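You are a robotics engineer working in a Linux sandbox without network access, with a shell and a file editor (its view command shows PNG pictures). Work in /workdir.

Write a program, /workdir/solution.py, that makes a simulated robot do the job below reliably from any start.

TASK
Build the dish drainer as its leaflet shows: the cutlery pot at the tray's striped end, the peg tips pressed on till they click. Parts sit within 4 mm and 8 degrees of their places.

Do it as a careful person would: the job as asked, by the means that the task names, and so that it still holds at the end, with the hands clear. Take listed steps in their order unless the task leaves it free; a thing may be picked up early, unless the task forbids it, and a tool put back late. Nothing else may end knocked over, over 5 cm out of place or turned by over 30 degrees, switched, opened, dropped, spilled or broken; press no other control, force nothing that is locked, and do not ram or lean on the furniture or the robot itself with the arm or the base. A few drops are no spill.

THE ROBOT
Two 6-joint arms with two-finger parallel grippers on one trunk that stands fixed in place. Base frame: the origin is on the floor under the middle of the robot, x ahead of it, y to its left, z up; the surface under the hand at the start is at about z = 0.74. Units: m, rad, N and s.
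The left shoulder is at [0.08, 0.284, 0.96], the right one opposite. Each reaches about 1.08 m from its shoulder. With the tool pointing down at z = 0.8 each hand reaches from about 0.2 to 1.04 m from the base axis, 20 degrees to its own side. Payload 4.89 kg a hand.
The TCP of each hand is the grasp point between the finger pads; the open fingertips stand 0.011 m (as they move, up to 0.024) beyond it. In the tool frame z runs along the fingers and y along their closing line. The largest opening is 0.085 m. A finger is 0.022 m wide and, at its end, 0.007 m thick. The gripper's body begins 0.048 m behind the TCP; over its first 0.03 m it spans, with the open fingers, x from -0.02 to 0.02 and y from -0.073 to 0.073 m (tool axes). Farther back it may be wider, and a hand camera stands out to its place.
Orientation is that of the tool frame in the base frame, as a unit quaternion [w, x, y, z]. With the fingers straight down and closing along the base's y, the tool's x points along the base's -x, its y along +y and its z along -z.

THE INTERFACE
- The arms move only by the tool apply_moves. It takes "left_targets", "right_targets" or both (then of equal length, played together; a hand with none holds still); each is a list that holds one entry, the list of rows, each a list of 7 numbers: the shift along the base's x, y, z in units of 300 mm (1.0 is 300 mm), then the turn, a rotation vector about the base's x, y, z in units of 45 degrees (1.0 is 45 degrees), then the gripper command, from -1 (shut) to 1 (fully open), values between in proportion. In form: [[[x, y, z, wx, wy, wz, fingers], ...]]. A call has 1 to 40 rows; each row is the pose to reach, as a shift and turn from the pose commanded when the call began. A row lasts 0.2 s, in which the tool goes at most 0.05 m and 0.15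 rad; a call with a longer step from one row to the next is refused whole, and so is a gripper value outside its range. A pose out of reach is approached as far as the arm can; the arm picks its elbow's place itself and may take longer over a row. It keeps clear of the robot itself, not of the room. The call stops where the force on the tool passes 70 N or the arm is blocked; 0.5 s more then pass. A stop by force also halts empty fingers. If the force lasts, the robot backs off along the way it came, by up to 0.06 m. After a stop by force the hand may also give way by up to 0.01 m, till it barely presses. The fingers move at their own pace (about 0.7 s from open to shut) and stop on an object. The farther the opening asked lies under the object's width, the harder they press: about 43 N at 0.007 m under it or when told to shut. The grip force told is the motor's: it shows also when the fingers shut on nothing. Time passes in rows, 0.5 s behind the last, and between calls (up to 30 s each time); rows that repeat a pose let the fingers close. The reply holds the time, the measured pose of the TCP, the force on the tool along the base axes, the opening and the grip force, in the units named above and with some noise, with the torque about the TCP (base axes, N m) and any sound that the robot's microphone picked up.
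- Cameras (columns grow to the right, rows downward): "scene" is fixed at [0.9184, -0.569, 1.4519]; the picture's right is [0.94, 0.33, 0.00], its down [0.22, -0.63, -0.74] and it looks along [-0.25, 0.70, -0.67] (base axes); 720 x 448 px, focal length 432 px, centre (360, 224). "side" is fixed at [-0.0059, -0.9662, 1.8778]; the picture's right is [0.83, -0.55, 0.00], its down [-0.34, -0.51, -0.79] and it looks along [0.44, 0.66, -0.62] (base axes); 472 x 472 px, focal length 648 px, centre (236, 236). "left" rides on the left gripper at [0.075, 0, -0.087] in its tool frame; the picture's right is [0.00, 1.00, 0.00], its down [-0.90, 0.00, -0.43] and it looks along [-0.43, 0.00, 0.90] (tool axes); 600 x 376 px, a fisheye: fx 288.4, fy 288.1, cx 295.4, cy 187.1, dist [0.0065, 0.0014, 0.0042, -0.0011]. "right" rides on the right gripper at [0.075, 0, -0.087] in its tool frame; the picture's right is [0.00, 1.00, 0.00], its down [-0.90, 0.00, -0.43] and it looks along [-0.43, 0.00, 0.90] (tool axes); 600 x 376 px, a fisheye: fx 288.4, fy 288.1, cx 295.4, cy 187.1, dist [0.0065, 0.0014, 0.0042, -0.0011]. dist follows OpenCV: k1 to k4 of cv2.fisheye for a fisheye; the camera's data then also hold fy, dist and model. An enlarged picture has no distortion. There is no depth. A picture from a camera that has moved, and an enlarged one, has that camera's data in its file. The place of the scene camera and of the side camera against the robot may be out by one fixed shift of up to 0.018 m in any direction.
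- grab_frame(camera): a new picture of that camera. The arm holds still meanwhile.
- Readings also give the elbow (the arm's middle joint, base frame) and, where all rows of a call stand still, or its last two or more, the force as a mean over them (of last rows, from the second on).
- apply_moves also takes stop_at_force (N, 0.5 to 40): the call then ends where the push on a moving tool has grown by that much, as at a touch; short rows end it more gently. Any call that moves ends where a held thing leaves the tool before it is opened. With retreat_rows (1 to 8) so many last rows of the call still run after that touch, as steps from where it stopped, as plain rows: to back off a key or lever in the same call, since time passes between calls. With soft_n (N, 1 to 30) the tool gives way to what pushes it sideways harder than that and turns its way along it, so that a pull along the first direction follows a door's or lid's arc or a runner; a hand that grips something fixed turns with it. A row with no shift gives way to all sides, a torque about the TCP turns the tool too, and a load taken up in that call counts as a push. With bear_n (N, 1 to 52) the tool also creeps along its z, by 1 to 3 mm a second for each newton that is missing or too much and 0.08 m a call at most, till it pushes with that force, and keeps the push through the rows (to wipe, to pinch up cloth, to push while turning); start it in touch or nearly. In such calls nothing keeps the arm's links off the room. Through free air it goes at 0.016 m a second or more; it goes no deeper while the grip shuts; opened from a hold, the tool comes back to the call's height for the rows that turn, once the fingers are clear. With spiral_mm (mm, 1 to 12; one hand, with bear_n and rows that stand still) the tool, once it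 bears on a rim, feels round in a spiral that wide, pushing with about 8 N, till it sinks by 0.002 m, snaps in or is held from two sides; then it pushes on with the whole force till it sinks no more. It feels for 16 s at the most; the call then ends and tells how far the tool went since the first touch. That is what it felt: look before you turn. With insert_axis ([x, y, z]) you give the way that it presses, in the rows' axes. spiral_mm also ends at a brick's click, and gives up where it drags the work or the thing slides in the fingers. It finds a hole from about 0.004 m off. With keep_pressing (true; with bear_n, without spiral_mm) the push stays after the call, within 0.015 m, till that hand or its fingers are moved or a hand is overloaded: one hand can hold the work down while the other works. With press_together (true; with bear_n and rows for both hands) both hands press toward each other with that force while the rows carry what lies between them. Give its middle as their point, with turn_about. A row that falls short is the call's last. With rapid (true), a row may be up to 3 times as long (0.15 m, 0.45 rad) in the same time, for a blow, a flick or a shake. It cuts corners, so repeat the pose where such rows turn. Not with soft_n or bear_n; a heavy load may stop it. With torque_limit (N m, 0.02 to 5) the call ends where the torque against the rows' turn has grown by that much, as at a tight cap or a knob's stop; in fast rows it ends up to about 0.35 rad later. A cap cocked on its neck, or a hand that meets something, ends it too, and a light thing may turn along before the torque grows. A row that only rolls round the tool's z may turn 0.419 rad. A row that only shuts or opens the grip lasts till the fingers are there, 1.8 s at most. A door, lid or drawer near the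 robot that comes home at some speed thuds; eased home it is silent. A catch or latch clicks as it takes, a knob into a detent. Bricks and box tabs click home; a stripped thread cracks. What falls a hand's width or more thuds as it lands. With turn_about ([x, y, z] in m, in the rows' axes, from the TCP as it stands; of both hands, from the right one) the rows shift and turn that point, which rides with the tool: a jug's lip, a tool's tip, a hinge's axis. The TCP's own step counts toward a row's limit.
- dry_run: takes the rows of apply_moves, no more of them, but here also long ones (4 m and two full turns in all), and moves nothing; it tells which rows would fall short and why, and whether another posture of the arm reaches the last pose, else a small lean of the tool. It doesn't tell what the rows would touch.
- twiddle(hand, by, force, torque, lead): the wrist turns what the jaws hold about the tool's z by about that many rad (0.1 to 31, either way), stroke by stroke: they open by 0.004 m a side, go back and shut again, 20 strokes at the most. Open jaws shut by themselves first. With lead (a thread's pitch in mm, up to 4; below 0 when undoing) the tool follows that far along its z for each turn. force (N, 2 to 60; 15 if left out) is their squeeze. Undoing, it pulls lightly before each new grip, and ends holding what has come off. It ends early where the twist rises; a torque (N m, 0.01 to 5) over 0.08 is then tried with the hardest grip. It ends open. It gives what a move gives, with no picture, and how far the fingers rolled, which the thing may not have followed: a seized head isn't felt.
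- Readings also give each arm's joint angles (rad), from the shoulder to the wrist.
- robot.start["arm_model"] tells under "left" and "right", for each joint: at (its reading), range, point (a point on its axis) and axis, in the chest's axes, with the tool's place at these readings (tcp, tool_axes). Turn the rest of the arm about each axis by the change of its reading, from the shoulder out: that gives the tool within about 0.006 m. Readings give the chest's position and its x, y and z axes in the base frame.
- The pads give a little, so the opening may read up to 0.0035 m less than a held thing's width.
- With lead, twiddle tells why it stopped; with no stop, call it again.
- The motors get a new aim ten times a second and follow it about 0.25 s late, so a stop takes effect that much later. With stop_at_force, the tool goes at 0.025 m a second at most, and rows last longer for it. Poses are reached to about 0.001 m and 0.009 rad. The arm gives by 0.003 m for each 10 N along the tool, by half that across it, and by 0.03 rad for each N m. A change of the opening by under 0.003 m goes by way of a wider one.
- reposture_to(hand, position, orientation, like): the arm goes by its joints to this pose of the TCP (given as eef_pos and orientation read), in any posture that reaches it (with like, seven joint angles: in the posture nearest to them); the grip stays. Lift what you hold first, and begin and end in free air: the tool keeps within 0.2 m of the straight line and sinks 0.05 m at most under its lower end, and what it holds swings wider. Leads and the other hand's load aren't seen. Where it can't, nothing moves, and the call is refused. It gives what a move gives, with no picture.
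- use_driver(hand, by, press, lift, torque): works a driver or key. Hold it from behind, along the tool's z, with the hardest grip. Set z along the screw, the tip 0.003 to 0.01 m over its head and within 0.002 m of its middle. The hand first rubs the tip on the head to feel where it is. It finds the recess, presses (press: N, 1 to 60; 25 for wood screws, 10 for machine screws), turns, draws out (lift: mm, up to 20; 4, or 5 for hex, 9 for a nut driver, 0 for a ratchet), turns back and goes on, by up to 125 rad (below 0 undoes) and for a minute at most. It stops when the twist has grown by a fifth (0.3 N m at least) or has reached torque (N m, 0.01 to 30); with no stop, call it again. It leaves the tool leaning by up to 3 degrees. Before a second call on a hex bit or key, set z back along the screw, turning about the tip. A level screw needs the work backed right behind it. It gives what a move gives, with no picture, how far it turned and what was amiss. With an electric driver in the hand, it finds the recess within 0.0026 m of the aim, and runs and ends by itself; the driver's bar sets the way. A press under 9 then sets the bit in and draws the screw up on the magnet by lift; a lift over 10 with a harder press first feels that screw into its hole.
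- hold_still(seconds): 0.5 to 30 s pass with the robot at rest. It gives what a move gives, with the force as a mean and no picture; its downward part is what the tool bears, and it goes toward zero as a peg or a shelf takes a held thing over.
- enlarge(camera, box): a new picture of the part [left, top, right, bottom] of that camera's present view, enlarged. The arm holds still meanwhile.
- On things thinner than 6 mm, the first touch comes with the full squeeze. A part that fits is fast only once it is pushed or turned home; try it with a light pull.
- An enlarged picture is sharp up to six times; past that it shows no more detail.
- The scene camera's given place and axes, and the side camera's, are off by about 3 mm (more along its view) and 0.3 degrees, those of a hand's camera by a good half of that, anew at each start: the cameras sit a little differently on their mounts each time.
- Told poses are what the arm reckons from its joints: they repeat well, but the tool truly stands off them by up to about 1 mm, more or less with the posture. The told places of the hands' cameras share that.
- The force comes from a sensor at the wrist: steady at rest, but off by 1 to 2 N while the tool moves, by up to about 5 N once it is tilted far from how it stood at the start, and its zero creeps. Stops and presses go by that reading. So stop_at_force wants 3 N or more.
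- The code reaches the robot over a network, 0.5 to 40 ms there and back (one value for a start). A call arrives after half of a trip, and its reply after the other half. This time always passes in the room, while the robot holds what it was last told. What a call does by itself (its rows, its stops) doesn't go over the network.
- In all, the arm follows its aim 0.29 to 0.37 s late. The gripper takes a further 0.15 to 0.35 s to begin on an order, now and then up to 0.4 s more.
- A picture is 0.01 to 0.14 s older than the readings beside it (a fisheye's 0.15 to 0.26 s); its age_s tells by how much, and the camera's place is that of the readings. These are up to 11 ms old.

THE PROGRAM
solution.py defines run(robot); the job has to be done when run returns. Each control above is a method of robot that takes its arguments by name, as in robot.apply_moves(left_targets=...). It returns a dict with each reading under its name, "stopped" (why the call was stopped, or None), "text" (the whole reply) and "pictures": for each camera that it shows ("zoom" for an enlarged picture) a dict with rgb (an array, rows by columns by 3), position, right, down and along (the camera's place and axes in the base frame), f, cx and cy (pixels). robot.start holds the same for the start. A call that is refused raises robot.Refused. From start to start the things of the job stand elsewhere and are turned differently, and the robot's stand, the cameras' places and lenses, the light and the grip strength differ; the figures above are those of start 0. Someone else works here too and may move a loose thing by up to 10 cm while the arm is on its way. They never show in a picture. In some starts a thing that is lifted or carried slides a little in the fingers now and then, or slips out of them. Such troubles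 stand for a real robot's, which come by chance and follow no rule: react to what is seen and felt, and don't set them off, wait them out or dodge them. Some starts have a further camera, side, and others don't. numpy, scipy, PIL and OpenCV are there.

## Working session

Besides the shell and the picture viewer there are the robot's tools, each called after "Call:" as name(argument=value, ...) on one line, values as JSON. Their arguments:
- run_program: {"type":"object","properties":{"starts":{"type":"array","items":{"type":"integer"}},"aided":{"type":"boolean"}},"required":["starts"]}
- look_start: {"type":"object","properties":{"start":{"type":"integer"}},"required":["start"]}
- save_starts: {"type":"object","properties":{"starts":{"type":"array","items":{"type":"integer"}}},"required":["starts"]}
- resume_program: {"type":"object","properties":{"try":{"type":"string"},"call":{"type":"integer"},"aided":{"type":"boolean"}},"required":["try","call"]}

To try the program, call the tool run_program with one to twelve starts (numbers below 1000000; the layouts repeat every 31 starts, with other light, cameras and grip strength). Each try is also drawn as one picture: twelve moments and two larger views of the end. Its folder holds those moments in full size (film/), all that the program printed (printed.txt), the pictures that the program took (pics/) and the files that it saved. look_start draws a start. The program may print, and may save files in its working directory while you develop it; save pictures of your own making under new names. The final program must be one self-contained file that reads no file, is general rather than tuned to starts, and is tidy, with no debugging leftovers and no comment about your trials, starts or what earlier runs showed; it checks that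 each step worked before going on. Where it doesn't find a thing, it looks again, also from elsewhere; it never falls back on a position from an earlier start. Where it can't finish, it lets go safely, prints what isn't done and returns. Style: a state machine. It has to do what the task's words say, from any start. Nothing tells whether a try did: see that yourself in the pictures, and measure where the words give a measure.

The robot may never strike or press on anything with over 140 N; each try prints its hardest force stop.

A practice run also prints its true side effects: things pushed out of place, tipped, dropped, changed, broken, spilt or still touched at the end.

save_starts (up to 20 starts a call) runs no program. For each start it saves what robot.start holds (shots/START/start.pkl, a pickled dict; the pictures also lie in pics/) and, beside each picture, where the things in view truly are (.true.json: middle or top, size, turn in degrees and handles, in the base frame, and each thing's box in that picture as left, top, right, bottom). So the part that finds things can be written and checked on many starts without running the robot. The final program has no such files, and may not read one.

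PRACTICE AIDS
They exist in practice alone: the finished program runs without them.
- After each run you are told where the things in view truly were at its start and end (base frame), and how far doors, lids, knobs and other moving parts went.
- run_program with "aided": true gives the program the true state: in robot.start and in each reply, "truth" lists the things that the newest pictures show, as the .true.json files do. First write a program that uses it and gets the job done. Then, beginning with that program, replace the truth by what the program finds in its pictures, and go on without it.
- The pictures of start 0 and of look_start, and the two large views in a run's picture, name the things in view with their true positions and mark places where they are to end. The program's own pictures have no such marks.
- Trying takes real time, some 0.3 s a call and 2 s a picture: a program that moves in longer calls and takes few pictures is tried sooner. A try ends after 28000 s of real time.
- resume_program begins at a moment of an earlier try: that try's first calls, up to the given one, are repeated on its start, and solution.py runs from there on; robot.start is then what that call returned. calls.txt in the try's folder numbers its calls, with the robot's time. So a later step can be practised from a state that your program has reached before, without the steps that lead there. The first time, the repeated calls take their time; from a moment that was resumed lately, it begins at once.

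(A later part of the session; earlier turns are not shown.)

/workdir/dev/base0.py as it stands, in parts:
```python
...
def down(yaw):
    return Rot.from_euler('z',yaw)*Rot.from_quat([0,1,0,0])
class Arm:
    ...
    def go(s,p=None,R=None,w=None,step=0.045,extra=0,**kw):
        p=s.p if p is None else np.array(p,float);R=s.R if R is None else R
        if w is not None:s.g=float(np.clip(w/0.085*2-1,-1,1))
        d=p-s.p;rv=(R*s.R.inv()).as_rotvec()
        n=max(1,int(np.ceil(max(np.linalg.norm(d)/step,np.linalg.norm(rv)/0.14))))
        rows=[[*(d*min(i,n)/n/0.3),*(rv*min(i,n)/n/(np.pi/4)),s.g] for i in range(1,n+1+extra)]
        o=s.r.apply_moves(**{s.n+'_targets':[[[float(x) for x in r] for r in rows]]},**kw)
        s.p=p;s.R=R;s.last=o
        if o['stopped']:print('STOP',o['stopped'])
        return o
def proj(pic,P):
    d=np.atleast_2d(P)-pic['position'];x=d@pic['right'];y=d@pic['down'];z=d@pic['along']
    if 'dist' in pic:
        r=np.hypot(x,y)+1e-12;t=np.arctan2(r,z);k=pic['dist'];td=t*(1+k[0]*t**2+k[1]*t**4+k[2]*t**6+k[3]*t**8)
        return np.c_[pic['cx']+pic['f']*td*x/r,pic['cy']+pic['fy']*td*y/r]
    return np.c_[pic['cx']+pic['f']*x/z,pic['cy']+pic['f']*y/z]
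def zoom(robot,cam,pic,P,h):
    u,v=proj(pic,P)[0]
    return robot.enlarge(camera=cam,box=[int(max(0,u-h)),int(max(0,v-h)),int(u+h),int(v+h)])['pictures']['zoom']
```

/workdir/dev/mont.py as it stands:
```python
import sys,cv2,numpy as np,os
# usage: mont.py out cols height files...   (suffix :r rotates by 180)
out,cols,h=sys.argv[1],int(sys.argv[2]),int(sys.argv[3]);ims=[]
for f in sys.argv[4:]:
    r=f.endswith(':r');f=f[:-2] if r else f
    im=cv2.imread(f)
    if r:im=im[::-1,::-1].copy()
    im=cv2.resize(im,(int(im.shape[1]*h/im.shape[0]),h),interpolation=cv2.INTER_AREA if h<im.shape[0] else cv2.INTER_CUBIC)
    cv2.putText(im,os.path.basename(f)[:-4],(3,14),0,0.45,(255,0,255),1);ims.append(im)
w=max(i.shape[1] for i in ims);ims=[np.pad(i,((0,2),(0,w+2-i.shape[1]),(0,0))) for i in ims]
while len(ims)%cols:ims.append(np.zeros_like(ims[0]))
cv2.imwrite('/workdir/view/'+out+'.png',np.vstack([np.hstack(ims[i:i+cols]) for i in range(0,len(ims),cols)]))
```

View /workdir/view/a.png

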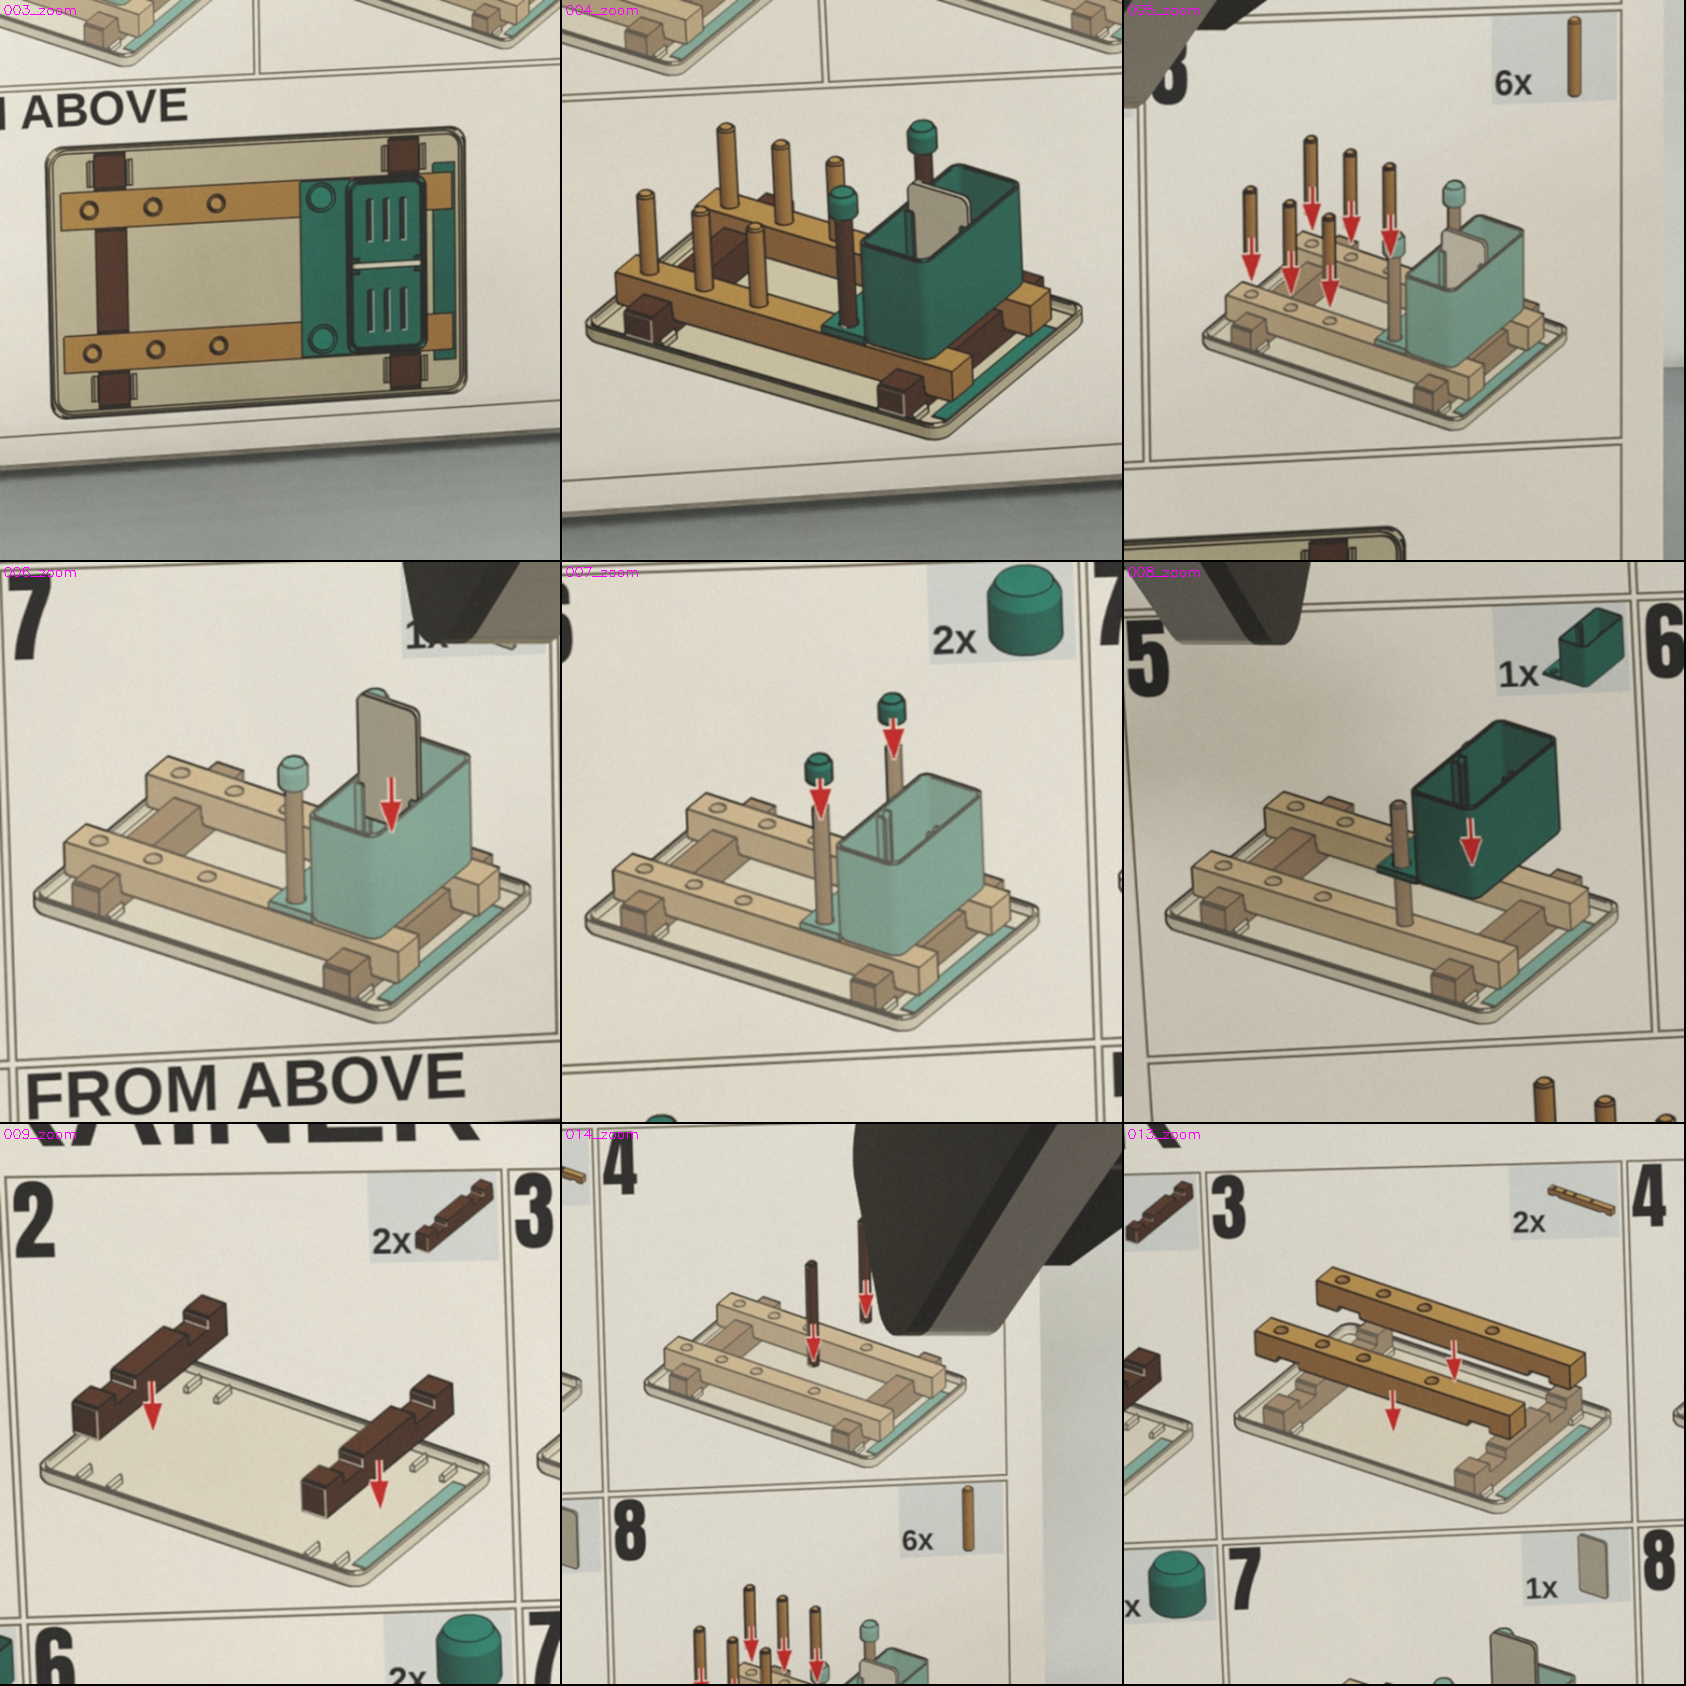

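View /workdir/view/b.png

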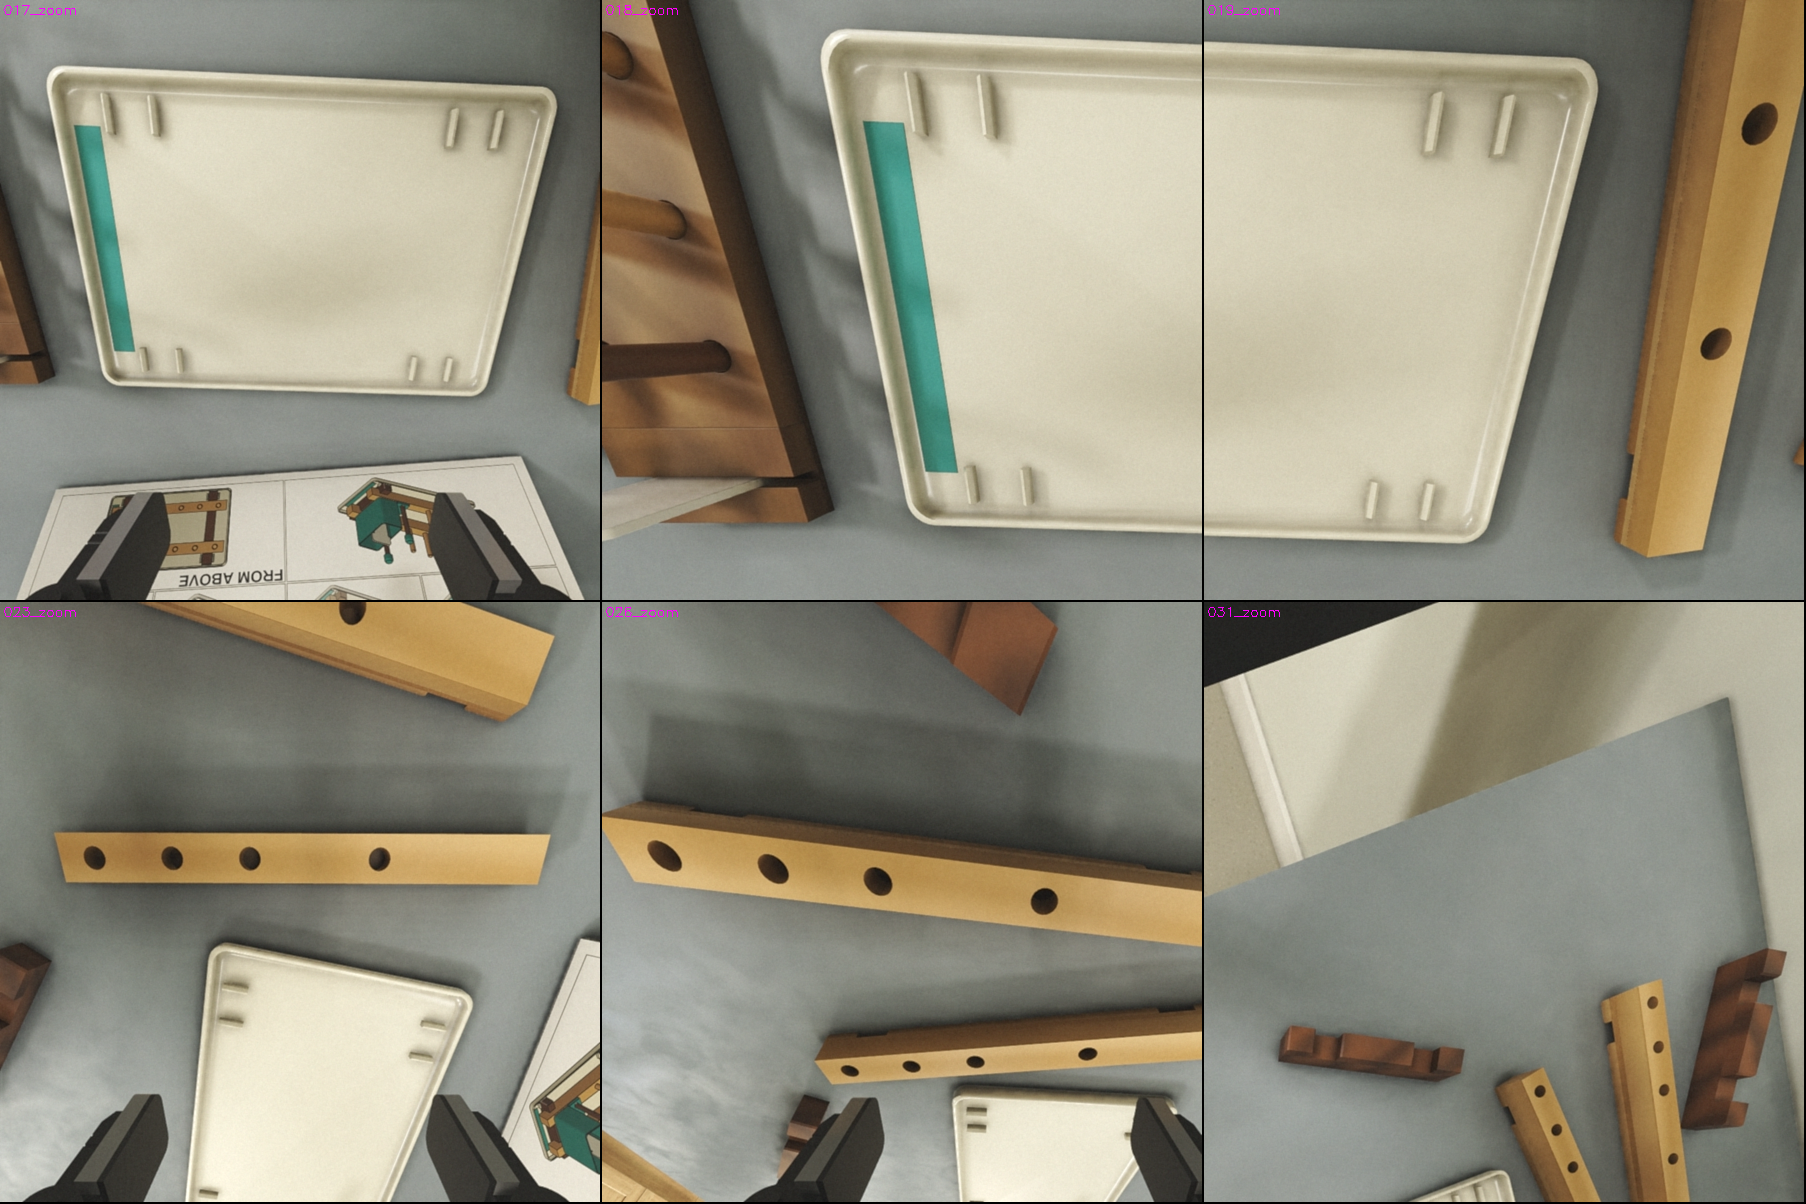

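```bash
cd /workdir; cat > dev/common.py <<'E'
import json,glob,pickle,sys,cv2,os
import numpy as np
sys.path.insert(0,'/workdir/dev')
from base0 import proj
from layouts import truth
def load(f):
    f=f[:-4] if f.endswith('.png') else f
    d=json.load(open(f+'.json'))
    for k in('position','right','down','along'):d[k]=np.array(d[k])
    d['rgb']=cv2.imread(f+'.png')[:,:,::-1].copy();return d
def ortho(pic,c,yaw,z,hx,hy,res):
    xs=np.arange(-hx,hx+res/2,res);ys=np.arange(hy,-hy-res/2,-res);X,Y=np.meshgrid(xs,ys)
    P=np.c_[c[0]+X.ravel()*np.cos(yaw)-Y.ravel()*np.sin(yaw),c[1]+X.ravel()*np.sin(yaw)+Y.ravel()*np.cos(yaw),np.full(X.size,z)]
    uv=proj(pic,P).astype(np.float32).reshape(*X.shape,2)-0.5
    return cv2.remap(pic['rgb'],uv[...,0],uv[...,1],cv2.INTER_CUBIC)[:,:,::-1].copy()
def ticks(im,hx,hy,res,step,lab):
    for k in range(-200,201):
        v=k*step
        if abs(v)<=hx:
            u=int(round((v+hx)/res));cv2.line(im,(u,0),(u,8 if k%lab else 16),(0,0,255))
            if k%lab==0:cv2.putText(im,str(int(round(v*1000))),(u-10,28),0,0.35,(0,0,255))
        if abs(v)<=hy:
            u=int(round((hy-v)/res));cv2.line(im,(0,u),(8 if k%lab else 16,u),(0,0,255))
            if k%lab==0:cv2.putText(im,str(int(round(v*1000))),(18,u+4),0,0.35,(0,0,255))
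    return im
E
python3 - <<'E'
import sys;sys.path.insert(0,'dev')
from common import *
ims=[]
for s in (0,2,3,7,8,9,11,19,27):
    p=load(f'shots/{s}/pics/000_scene');im=ortho(p,[0.8,0.0],-np.pi/2,0.74,1.0,0.7,0.004)
    ticks(im,1.0,0.7,0.004,0.05,4);cv2.putText(im,str(s),(60,60),0,0.7,(255,0,0));ims.append(im)
cv2.imwrite('view/a.png',np.vstack([np.hstack(ims[i*3:i*3+3]) for i in range(3)]))
E
```

```text
(no output)
```

View /workdir/view/a.png

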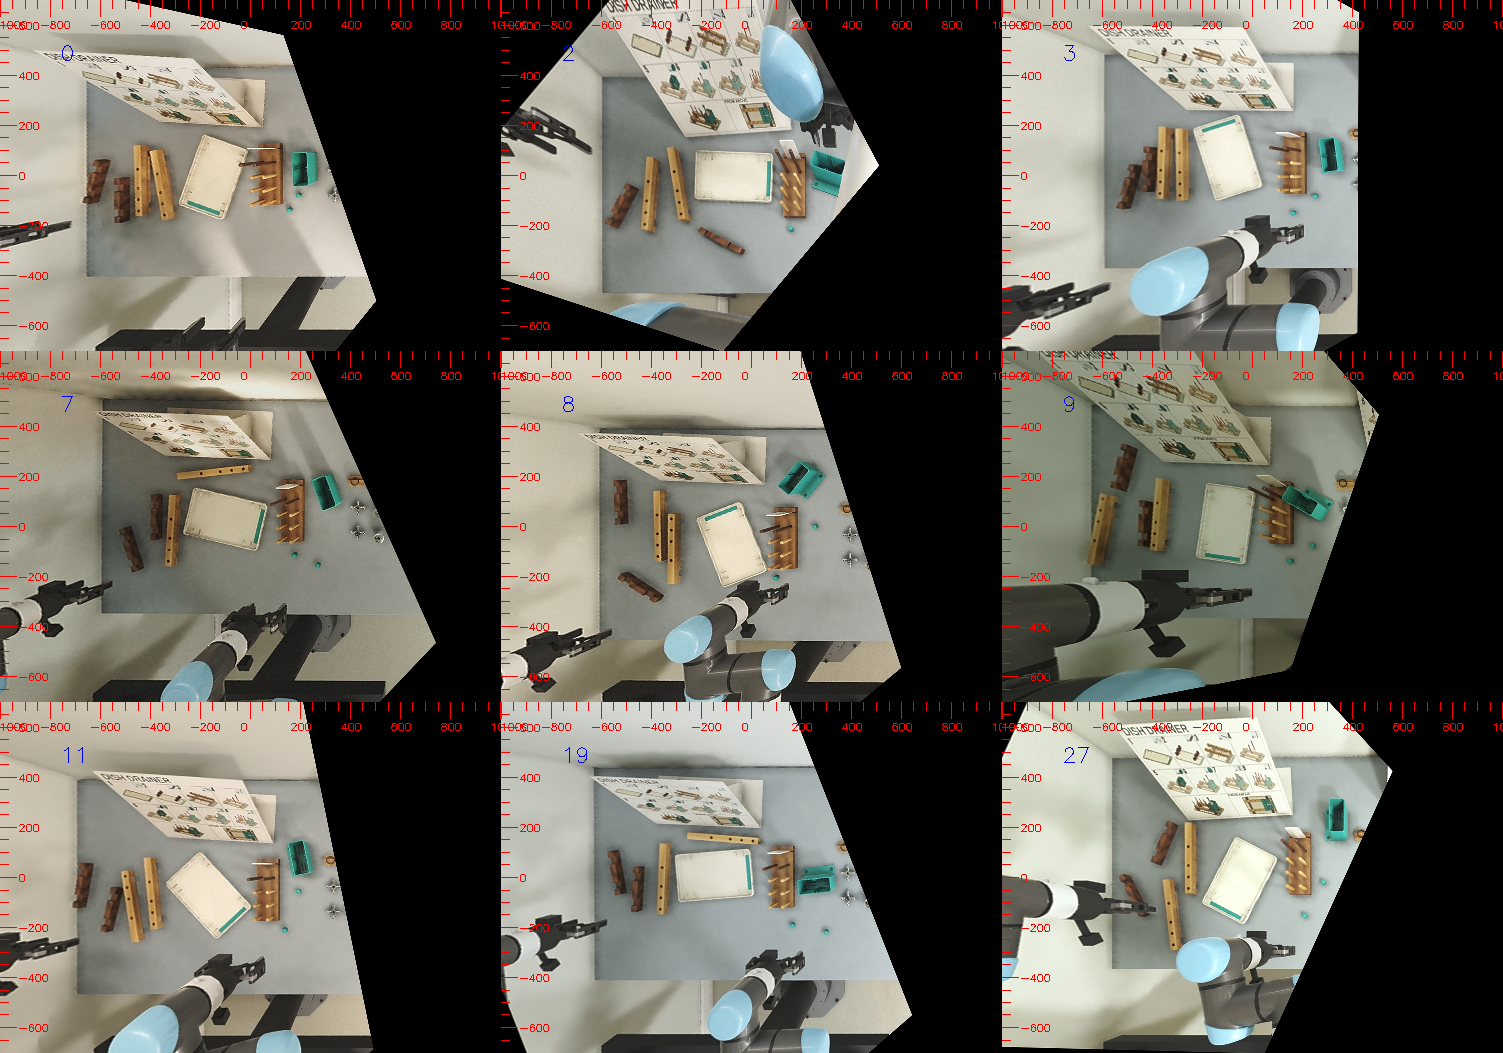

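```bash
cd /workdir; cat > dev/kin0.py <<'E'
import numpy as np,pickle
from scipy.spatial.transform import Rotation as Rot
from scipy.optimize import least_squares
def fk(m,q):
    R=np.eye(3);t=np.zeros(3);pts=[]
    for i in range(7):
        p=np.array(m['point'][i]);pts.append(R@p+t)
        a=np.array(m['axis'][i])
        if not a.any():continue
        Ri=Rot.from_rotvec(a/np.linalg.norm(a)*(q[i]-m['at'][i])).as_matrix()
        t=t+R@(p-Ri@p);R=R@Ri
    return R@np.array(m['tcp'])+t+[0,0,0.96],R@np.array(m['tool_axes']).T,np.array(pts)+[0,0,0.96]
def ik(m,p,R,q0):
    def f(q):
        a,b,_=fk(m,q);return np.r_[a-p,0.3*Rot.from_matrix(b@R.T).as_rotvec(),q[2]]
    r=least_squares(f,q0);return r.x,np.linalg.norm(r.fun)
E
python3 - <<'E'
import sys;sys.path.insert(0,'dev')
from common import *
from kin0 import *
np.set_printoptions(precision=4,suppress=True)
st=pickle.load(open('shots/2/start.pkl','rb'))
for h in('left','right'):
    m=st['arm_model'][h]
    for q in ([0,0,0,0,0,0,0],[0,0,0,np.pi/2,np.pi/2,np.pi/2,0]):
        p,R,pts=fk(m,q);print(h,q,p,R.ravel());print(pts)
m=st['arm_model']['left']
p0=st['pictures']['left'];q=st['left_orientation'];R0=Rot.from_quat([*q[1:],q[0]]).as_matrix()
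C=R0.T@np.c_[p0['right'],p0['down'],p0['along']];t=R0.T@(p0['position']-st['left_eef_pos']);print(C,t)
pic=load('runs/004_start2/pics/025_left');R=np.c_[pic['right'],pic['down'],pic['along']]@C.T;p=pic['position']-R@t
q,e=ik(m,p,R,np.array(m['at'])+[0,0,0,0,0,0,-1.5]);print(p,q,e);print(fk(m,q)[2])
for s in range(0,31,3):
  st=pickle.load(open(f'shots/{s}/start.pkl','rb'))
  for h in('left','right'):
    p0=st['pictures'][h];q=st[h+'_orientation'];R0=Rot.from_quat([*q[1:],q[0]]).as_matrix()
    C=R0.T@np.c_[p0['right'],p0['down'],p0['along']];t=R0.T@(p0['position']-st[h+'_eef_pos']);print(s,h,t,C[:,2],C[:,0],p0['f'],p0['cx'],p0['cy'],p0['rgb'].shape,st['pictures']['scene']['rgb'].shape,st['arm_model'][h]['point'][0])
E
```

```text
left [0, 0, 0, 0, 0, 0, 0] [0.1598 0.044  1.777 ] [-1.      0.0002 -0.0001  0.0001 -0.0001 -1.     -0.0002 -1.      0.0001]
[[0.06   0.42   0.96  ]
 [0.06   0.282  0.96  ]
 [0.06   0.282  0.96  ]
 [0.06   0.413  1.3849]
 [0.0599 0.413  1.777 ]
 [0.0599 0.286  1.777 ]
 [0.1598 0.186  1.777 ]]
left [0, 0, 0, 1.5707963267948966, 1.5707963267948966, 1.5707963267948966, 0] [0.5521 0.286  1.1431] [-1.      0.0001  0.0002  0.0001  1.     -0.0001 -0.0002 -0.0001 -1.    ]
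[[0.06   0.42   0.96  ]
 [0.06   0.282  0.96  ]
 [0.06   0.282  0.96  ]
 [0.06   0.413  1.3849]
 [0.452  0.413  1.385 ]
 [0.452  0.286  1.385 ]
 [0.552  0.286  1.2851]]
right [0, 0, 0, 0, 0, 0, 0] [ 0.16   -0.0439  1.7769] [-1.     -0.0002  0.      0.      0.0001  1.     -0.0002  1.     -0.0001]
[[ 0.06   -0.42    0.96  ]
 [ 0.0601 -0.282   0.96  ]
 [ 0.0601 -0.282   0.96  ]
 [ 0.06   -0.413   1.385 ]
 [ 0.06   -0.413   1.7769]
 [ 0.06   -0.2859  1.7769]
 [ 0.16   -0.1859  1.7769]]
right [0, 0, 0, 1.5707963267948966, 1.5707963267948966, 1.5707963267948966, 0] [ 0.552 -0.286  1.143] [-1.     -0.      0.0001 -0.      1.     -0.0001 -0.0001 -0.0001 -1.    ]
[[ 0.06   -0.42    0.96  ]
 [ 0.0601 -0.282   0.96  ]
 [ 0.0601 -0.282   0.96  ]
 [ 0.06   -0.413   1.385 ]
 [ 0.452  -0.413   1.385 ]
 [ 0.4521 -0.2859  1.385 ]
 [ 0.552  -0.286   1.285 ]]
[[-0.0015 -0.9032 -0.4292]
 [ 1.     -0.0009 -0.0018]
 [ 0.0012 -0.4292  0.9032]] [ 0.0744  0.     -0.0879]
[0.7464 0.3468 0.8716] [-0.2071  0.5999 -0.      1.5158  2.0366  1.24   -1.7565] 1.8022317522942665e-11
[[0.06   0.42   0.96  ]
 [0.0884 0.2849 0.96  ]
 [0.0884 0.2849 0.96  ]
 [0.2962 0.4624 1.3108]
 [0.6244 0.5314 1.1076]
 [0.6505 0.4071 1.1076]
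 [0.7473 0.3942 1.0055]]
0 left [ 0.0755 -0.0006 -0.088 ] [-0.4308  0.0002  0.9025] [-0.0014  1.     -0.0009] 288.4 295.4 187.1 (376, 600, 3) (448, 720, 3) [0.06, 0.42, 0.0]
0 right [ 0.0747 -0.0005 -0.0882] [-0.4311  0.0002  0.9023] [-0.0009  1.     -0.0006] 288.4 295.4 187.1 (376, 600, 3) (448, 720, 3) [0.06, -0.42, 0.0]
3 left [ 0.0751 -0.0006 -0.0875] [-0.4325  0.0011  0.9016] [ 0.0012  1.     -0.0006] 288.4 295.4 187.1 (376, 600, 3) (448, 720, 3) [0.06, 0.42, 0.0]
3 right [ 0.0746  0.0006 -0.088 ] [-0.4326  0.0007  0.9016] [ 0.0011  1.     -0.0003] 288.4 295.4 187.1 (376, 600, 3) (448, 720, 3) [0.06, -0.42, 0.0]
6 left [ 0.0752 -0.0005 -0.0879] [-0.4291  0.0001  0.9033] [0.0011 1.     0.0004] 288.4 295.4 187.1 (376, 600, 3) (448, 720, 3) [0.06, 0.42, 0.0]
6 right [ 0.0744  0.0001 -0.0879] [-0.4292  0.0017  0.9032] [ 0.0014  1.     -0.0011] 288.4 295.4 187.1 (376, 600, 3) (448, 720, 3) [0.06, -0.42, 0.0]
9 left [ 0.0745 -0.0006 -0.0878] [-0.4305 -0.0005  0.9026] [0.0023 1.     0.0016] 288.4 295.4 187.1 (376, 600, 3) (448, 720, 3) [0.06, 0.42, 0.0]
9 right [ 0.0748  0.0007 -0.0883] [-0.4302  0.0003  0.9027] [0.0023 1.     0.0008] 288.4 295.4 187.1 (376, 600, 3) (448, 720, 3) [0.06, -0.42, 0.0]
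12 left [ 0.0739 -0.0001 -0.0876] [-0.4294  0.0007  0.9031] [ 0.0014  1.     -0.0002] 288.4 295.4 187.1 (376, 600, 3) (448, 720, 3) [0.06, 0.42, 0.0]
12 right [ 0.0751  0.0009 -0.0882] [-0.4282 -0.0003  0.9038] [-0.0001  1.      0.0003] 288.4 295.4 187.1 (376, 600, 3) (448, 720, 3) [0.06, -0.42, 0.0]
15 left [ 0.0754  0.0006 -0.0878] [-0.43   -0.0009  0.9029] [-0.0001  1.      0.001 ] 288.4 295.4 187.1 (376, 600, 3) (448, 720, 3) [0.06, 0.42, 0.0]
15 right [ 0.0758 -0.0006 -0.0882] [-0.4314 -0.0003  0.9022] [-0.0004  1.      0.0001] 288.4 295.4 187.1 (376, 600, 3) (448, 720, 3) [0.06, -0.42, 0.0]
18 left [ 0.0759  0.0003 -0.0878] [-0.4313 -0.0005  0.9022] [0.0008 1.     0.001 ] 288.4 295.4 187.1 (376, 600, 3) (448, 720, 3) [0.06, 0.42, 0.0]
18 right [ 0.0751 -0.0006 -0.088 ] [-0.4319 -0.0001  0.9019] [0.0006 1.     0.0005] 288.4 295.4 187.1 (376, 600, 3) (448, 720, 3) [0.06, -0.42, 0.0]
21 left [ 0.0753  0.0007 -0.0876] [-0.4308 -0.0005  0.9024] [0.001  1.     0.0012] 288.4 295.4 187.1 (376, 600, 3) (448, 720, 3) [0.06, 0.42, 0.0]
21 right [ 0.0756 -0.0008 -0.0883] [-0.4298  0.0009  0.9029] [ 0.0019  1.     -0.0001] 288.4 295.4 187.1 (376, 600, 3) (448, 720, 3) [0.06, -0.42, 0.0]
24 left [ 0.0743 -0.0004 -0.0876] [-0.4306 -0.0013  0.9025] [-0.0005  1.      0.0012] 288.4 295.4 187.1 (376, 600, 3) (448, 720, 3) [0.06, 0.42, 0.0]
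24 right [ 0.0749  0.0005 -0.0882] [-0.4302 -0.0028  0.9027] [-0.0024  1.      0.0019] 288.4 295.4 187.1 (376, 600, 3) (448, 720, 3) [0.06, -0.42, 0.0]
27 left [ 0.0753  0.0006 -0.0877] [-0.4305  0.0002  0.9026] [-0.0009  1.     -0.0006] 288.4 295.4 187.1 (376, 600, 3) (448, 720, 3) [0.06, 0.42, 0.0]
27 right [ 0.0753 -0.0006 -0.0882] [-0.4307  0.0005  0.9025] [-0.0008  1.     -0.0009] 288.4 295.4 187.1 (376, 600, 3) (448, 720, 3) [0.06, -0.42, 0.0]
30 left [ 0.0752 -0.0004 -0.0878] [-0.4302 -0.0002  0.9028] [-0.0002  1.      0.0001] 288.4 295.4 187.1 (376, 600, 3) (448, 720, 3) [0.06, 0.42, 0.0]
30 right [ 0.0747  0.0001 -0.0882] [-0.4316 -0.0004  0.902 ] [-0.0009  1.     -0.0001] 288.4 295.4 187.1 (376, 600, 3) (448, 720, 3) [0.06, -0.42, 0.0]
```

```bash
cd /workdir; sed -i 's/int(u+h),int(v+h)\]/int(min(600,u+h)),int(min(376,v+h))]/' dev/base0.py
sed -i "s/        if o\['stopped'\]:print('STOP',o\['stopped'\])/        if o['stopped']:\n            print('STOP',o['stopped']);s.p=np.array(o[s.n+'_eef_pos']);q=o[s.n+'_orientation'];s.R=Rot.from_quat([*q[1:],q[0]])/" dev/base0.py
cat dev/base0.py > solution.py; cat >> solution.py <<'E'
def run(robot):
    L=Arm(robot,'left');R=Arm(robot,'right')
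    def look(A,P,yaw,z,h,tilt=0,back=0.0,more=()):
        Rr=down(yaw)*Rot.from_euler('y',-tilt)
        A.go(np.array([P[0],P[1],z])-back*np.array([np.cos(yaw),np.sin(yaw),0]),Rr,extra=4)
        p=robot.grab_frame(camera=A.n)['pictures'][A.n]
        zoom(robot,A.n,p,P,h)
        for Q,hh in more:zoom(robot,A.n,p,Q,hh)
    look(L,[0.536,0.103,0.754],np.radians(-28),0.88,130,back=-0.075)
    look(L,[0.536,0.103,0.754],np.radians(-28),0.79,130,tilt=0.6,back=0.07,more=[([0.536+0.05*0.47,0.103+0.05*0.883,0.76],50)])
    L.go([0.6,0.3,1.0],down(0))
    R.go([0.6,-0.3,1.0])
    look(R,[0.777,-0.321,0.79],np.radians(-19),0.95,100,back=-0.085,more=[([0.793,-0.3265,0.825],50)])
    look(R,[0.777,-0.321,0.79],np.radians(-19),0.9,110,back=0.05)
    R.go(R.p+[0,0,0.08])
    look(R,[0.75,-0.182,0.79],0,0.98,150,back=-0.05)
    look(R,[0.857,-0.182,0.79],0,0.93,80,back=0.05)
    look(R,[0.586,-0.165,0.749],0,0.93,30,back=-0.075)
    look(R,[0.586,-0.165,0.749],0,0.80,40,tilt=0.6,back=0.05,more=[([0.75,-0.182,0.79],90)])
    # gripper portrait
    L.go([0.5,0.15,0.86],down(-np.pi/2)*Rot.from_euler('y',-0.9),extra=3)
    for yaw,w in((0,0.085),(np.pi/2,0.085),(np.pi/2,0.035),(np.pi/2,0.012),(np.pi/2,0.0)):
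        o=R.go([0.5,-0.2,0.80],down(yaw),w=w,extra=6);print(o['right_eef_pos'],o['right_grip_width'],o['right_gripper_force'])
        p=robot.grab_frame(camera='left')['pictures']['left']
        zoom(robot,'left',p,[0.5,-0.2,0.88],90)
        robot.grab_frame(camera='right')
    R.go([0.5,-0.3,1.0],down(0),w=0.085)
    L.go([0.6,0.1,0.9],down(-np.radians(92)))
    c=np.array([0.791,0.058]);a=np.radians(-2);g=c-0.0935*np.array([np.cos(a),np.sin(a)])
    L.go([*g,0.79],w=0.025,extra=3)
    o=L.go([*g,0.755],stop_at_force=4,step=0.005);print(o['text'])
    o=L.go(L.p+[0,0,0.003]);o=L.go(w=0,extra=5);print(o['text'][:230])
    for k in range(3):
        o=L.go(L.p+[-0.03,-0.0,0],step=0.01);print(o['text'][:230],o['truth'][0])
    o=L.go(L.p+[0,0.02,0],step=0.01);print(o['text'][:230],o['truth'][0])
    L.go(w=0.025,extra=4);L.go(L.p+[0,0,0.15])
E
```

```text
(no output)
```

Call:
run_program(starts=[2], aided=true)

```text
start 2: the program ran to its end; ended at 68 s after 63 calls; force stops 0; side effects: none; picture: runs/005_start2/film.png
truly, at the start (base frame, m): enamel drainer tray middle [0.791, 0.058, 0.747], turned -92.0 degrees; notched bearer middle [0.536, 0.103, 0.754], turned 152.0 degrees; drilled rail middle [0.753, 0.271, 0.753], turned 9.0 degrees; notched bearer middle [0.671, 0.491, 0.754], turned -118.0 degrees; drilled rail middle [0.714, 0.381, 0.753], turned -5.0 degrees; short peg middle [0.652, -0.158, 0.784], turned -90.0 degrees; short peg middle [0.652, -0.206, 0.784], turned -90.0 degrees; short peg middle [0.702, -0.158, 0.784], turned -90.0 degrees; short peg middle [0.702, -0.206, 0.784], turned -90.0 degrees; short peg middle [0.752, -0.158, 0.784], turned -90.0 degrees; short peg middle [0.752, -0.206, 0.784],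 turned -90.0 degrees; long peg middle [0.802, -0.158, 0.806], turned -90.0 degrees; long peg middle [0.802, -0.206, 0.806], turned -90.0 degrees; cutlery pot middle [0.777, -0.321, 0.782], turned -19.0 degrees; pot divider middle [0.857, -0.182, 0.793], turned -90.0 degrees; peg tip middle [0.586, -0.165, 0.749], turned -43.0 degrees
truly, at the end (base frame, m): enamel drainer tray middle [0.699, 0.077, 0.747], turned -93.0 degrees; notched bearer middle [0.536, 0.103, 0.754], turned 152.0 degrees; drilled rail middle [0.753, 0.271, 0.753], turned 9.0 degrees; notched bearer middle [0.671, 0.491, 0.754], turned -118.0 degrees; drilled rail middle [0.714, 0.381, 0.753], turned -5.0 degrees; short peg middle [0.652, -0.158, 0.784], turned -90.0 degrees; short peg middle [0.652, -0.206, 0.784], turned -90.0 degrees; short peg middle [0.702, -0.158, 0.784], turned -90.0 degrees; short peg middle [0.702, -0.206, 0.784], turned -90.0 degrees; short peg middle [0.752, -0.158, 0.784], turned -90.0 degrees; short peg middle [0.752, -0.206, 0.784], turned -90.0 degrees; long peg middle [0.802, -0.158, 0.806], turned -90.0 degrees; long peg middle [0.802, -0.206, 0.806], turned -90.0 degrees; cutlery pot middle [0.777, -0.321, 0.782], turned -19.0 degrees; pot divider middle [0.857, -0.182, 0.793], turned -90.0 degrees; peg tip middle [0.586, -0.165, 0.749], turned -43.0 degrees
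_gripper_force: 0.0
left_joint angles: [0.328, 0.815, 0.0, 1.417, 2.232, 1.571, -1.281]
left_elbow: [0.351, 0.3139, 1.2509]
right_eef_pos: [0.4998, -0.3002, 0.9999]
right_orientation: [0.003, 0.0, 1.0, 0.0]
right_ft_force: [0.1, -0.1, -0.1]
right_moment: [0.01, -0.01, 0.01]
right_grip_width: 0.0851
right_gripper_force: 0.1
right_joint angles: [-0.031, -0.072, 0.0, 2.014, 1.948, 1.571, -0.033]
right_elbow: [0.03, -0.4118, 1.384]
left joints allow a turn about the tool's z of: [1.745, -4.189]
chest position: [-0.0003, -0.0, 0.9599]
chest axes: [[1.0, 0.0, 0.0], [0.0, 1.0, 0.0], [0.0, 0.0, 1.0]]
stopped in row 7 (left hand): the force on the tool changed by as much as was asked; the commanded pose now lies on the row's line, as far along as the tool got
time: 58.1
left_eef_pos: [0.6979, 0.0614, 0.7718]
left_orientation: [0.001, 0.719, 0.695, 0.0]
left_ft_force: [1.2, -0.2, 0.0]
left_mean force: [1.01, -0.23, -0.28]
left_moment: [0.08, 0.04, 0.11]
left_grip_width: 0.004
left_gripp
time: 59.6
left_eef_pos: [0.6674, 0.0614, 0.7717]
left_orientation: [0.002, 0.721, 0.693, 0.001]
left_ft_force: [3.0, -0.3, -0.6]
left_moment: [-0.43, 0.08, 0.0]
left_grip_width: 0.004
left_gripper_force: 27.3
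left_joint angles: [ {'name': 'enamel drainer tray', 'centre': [0.76, 0.058, 0.747], 'size': [0.3, 0.19, 0.014], 'yaw': -92.0, 'tilt': 0, 'foot_top_z': [0.74, 0.754]}
time: 61.1
left_eef_pos: [0.6375, 0.0612, 0.7716]
left_orientation: [0.002, 0.721, 0.693, 0.001]
left_ft_force: [3.0, -1.0, 0.1]
left_moment: [0.46, 0.13, -0.15]
left_grip_width: 0.004
left_gripper_force: 27.0
left_joint angles: [ {'name': 'enamel drainer tray', 'centre': [0.73, 0.058, 0.747], 'size': [0.3, 0.19, 0.014], 'yaw': -92.0, 'tilt': 0, 'foot_top_z': [0.74, 0.754]}
time: 62.7
left_eef_pos: [0.6076, 0.0616, 0.7716]
left_orientation: [0.002, 0.721, 0.693, 0.001]
left_ft_force: [2.8, 0.4, 1.0]
left_moment: [-0.02, -0.04, 0.06]
left_grip_width: 0.004
left_gripper_force: 26.7
left_joint angles: [ {'name': 'enamel drainer tray', 'centre': [0.7, 0.058, 0.747], 'size': [0.3, 0.19, 0.014], 'yaw': -92.0, 'tilt': 0, 'foot_top_z': [0.74, 0.754]}
time: 63.8
left_eef_pos: [0.6071, 0.0806, 0.772]
left_orientation: [0.001, 0.722, 0.691, -0.001]
left_ft_force: [-0.8, -2.6, 0.2]
left_moment: [0.08, -0.01, -0.18]
left_grip_width: 0.004
left_gripper_force: 27.5
left_joint angles: {'name': 'enamel drainer tray', 'centre': [0.699, 0.076, 0.747], 'size': [0.3, 0.19, 0.014], 'yaw': -93.0, 'tilt': 0, 'foot_top_z': [0.74, 0.754]}
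```

```bash
cd /workdir/runs/005_start2/pics; ls *zoom.png | tr '\n' ' '; head -12 ../printed.txt; Z=($(ls *zoom.png)); python3 /workdir/dev/mont.py a 4 450 ${Z[@]:0:11}; python3 /workdir/dev/mont.py b 3 500 ${Z[@]:11:5} $(ls *right.png | tail -2 | head -1)
```

```text
003_zoom.png 007_zoom.png 008_zoom.png 014_zoom.png 015_zoom.png 018_zoom.png 023_zoom.png 026_zoom.png 029_zoom.png 033_zoom.png 034_zoom.png 039_zoom.png 043_zoom.png 048_zoom.png 052_zoom.png 057_zoom.png [0.4997, -0.2002, 0.8] 0.0851 0.1
[0.4997, -0.2001, 0.8] 0.0851 0.1
[0.4997, -0.2001, 0.8] 0.0352 0.0
[0.4997, -0.2001, 0.8] 0.0123 0.1
[0.4997, -0.2001, 0.8] 0.0 21.4
STOP stopped in row 7 (left hand): the force on the tool changed by as much as was asked; the commanded pose now lies on the row's line, as far along as the tool got
time: 54.3
left_eef_pos: [0.6974, 0.0614, 0.7685]
left_orientation: [0.001, 0.72, 0.694, -0.001]
left_ft_force: [0.7, -0.4, 0.5]
left_moment: [0.06, 0.12, 0.0]
left_grip_width: 0.0253
```

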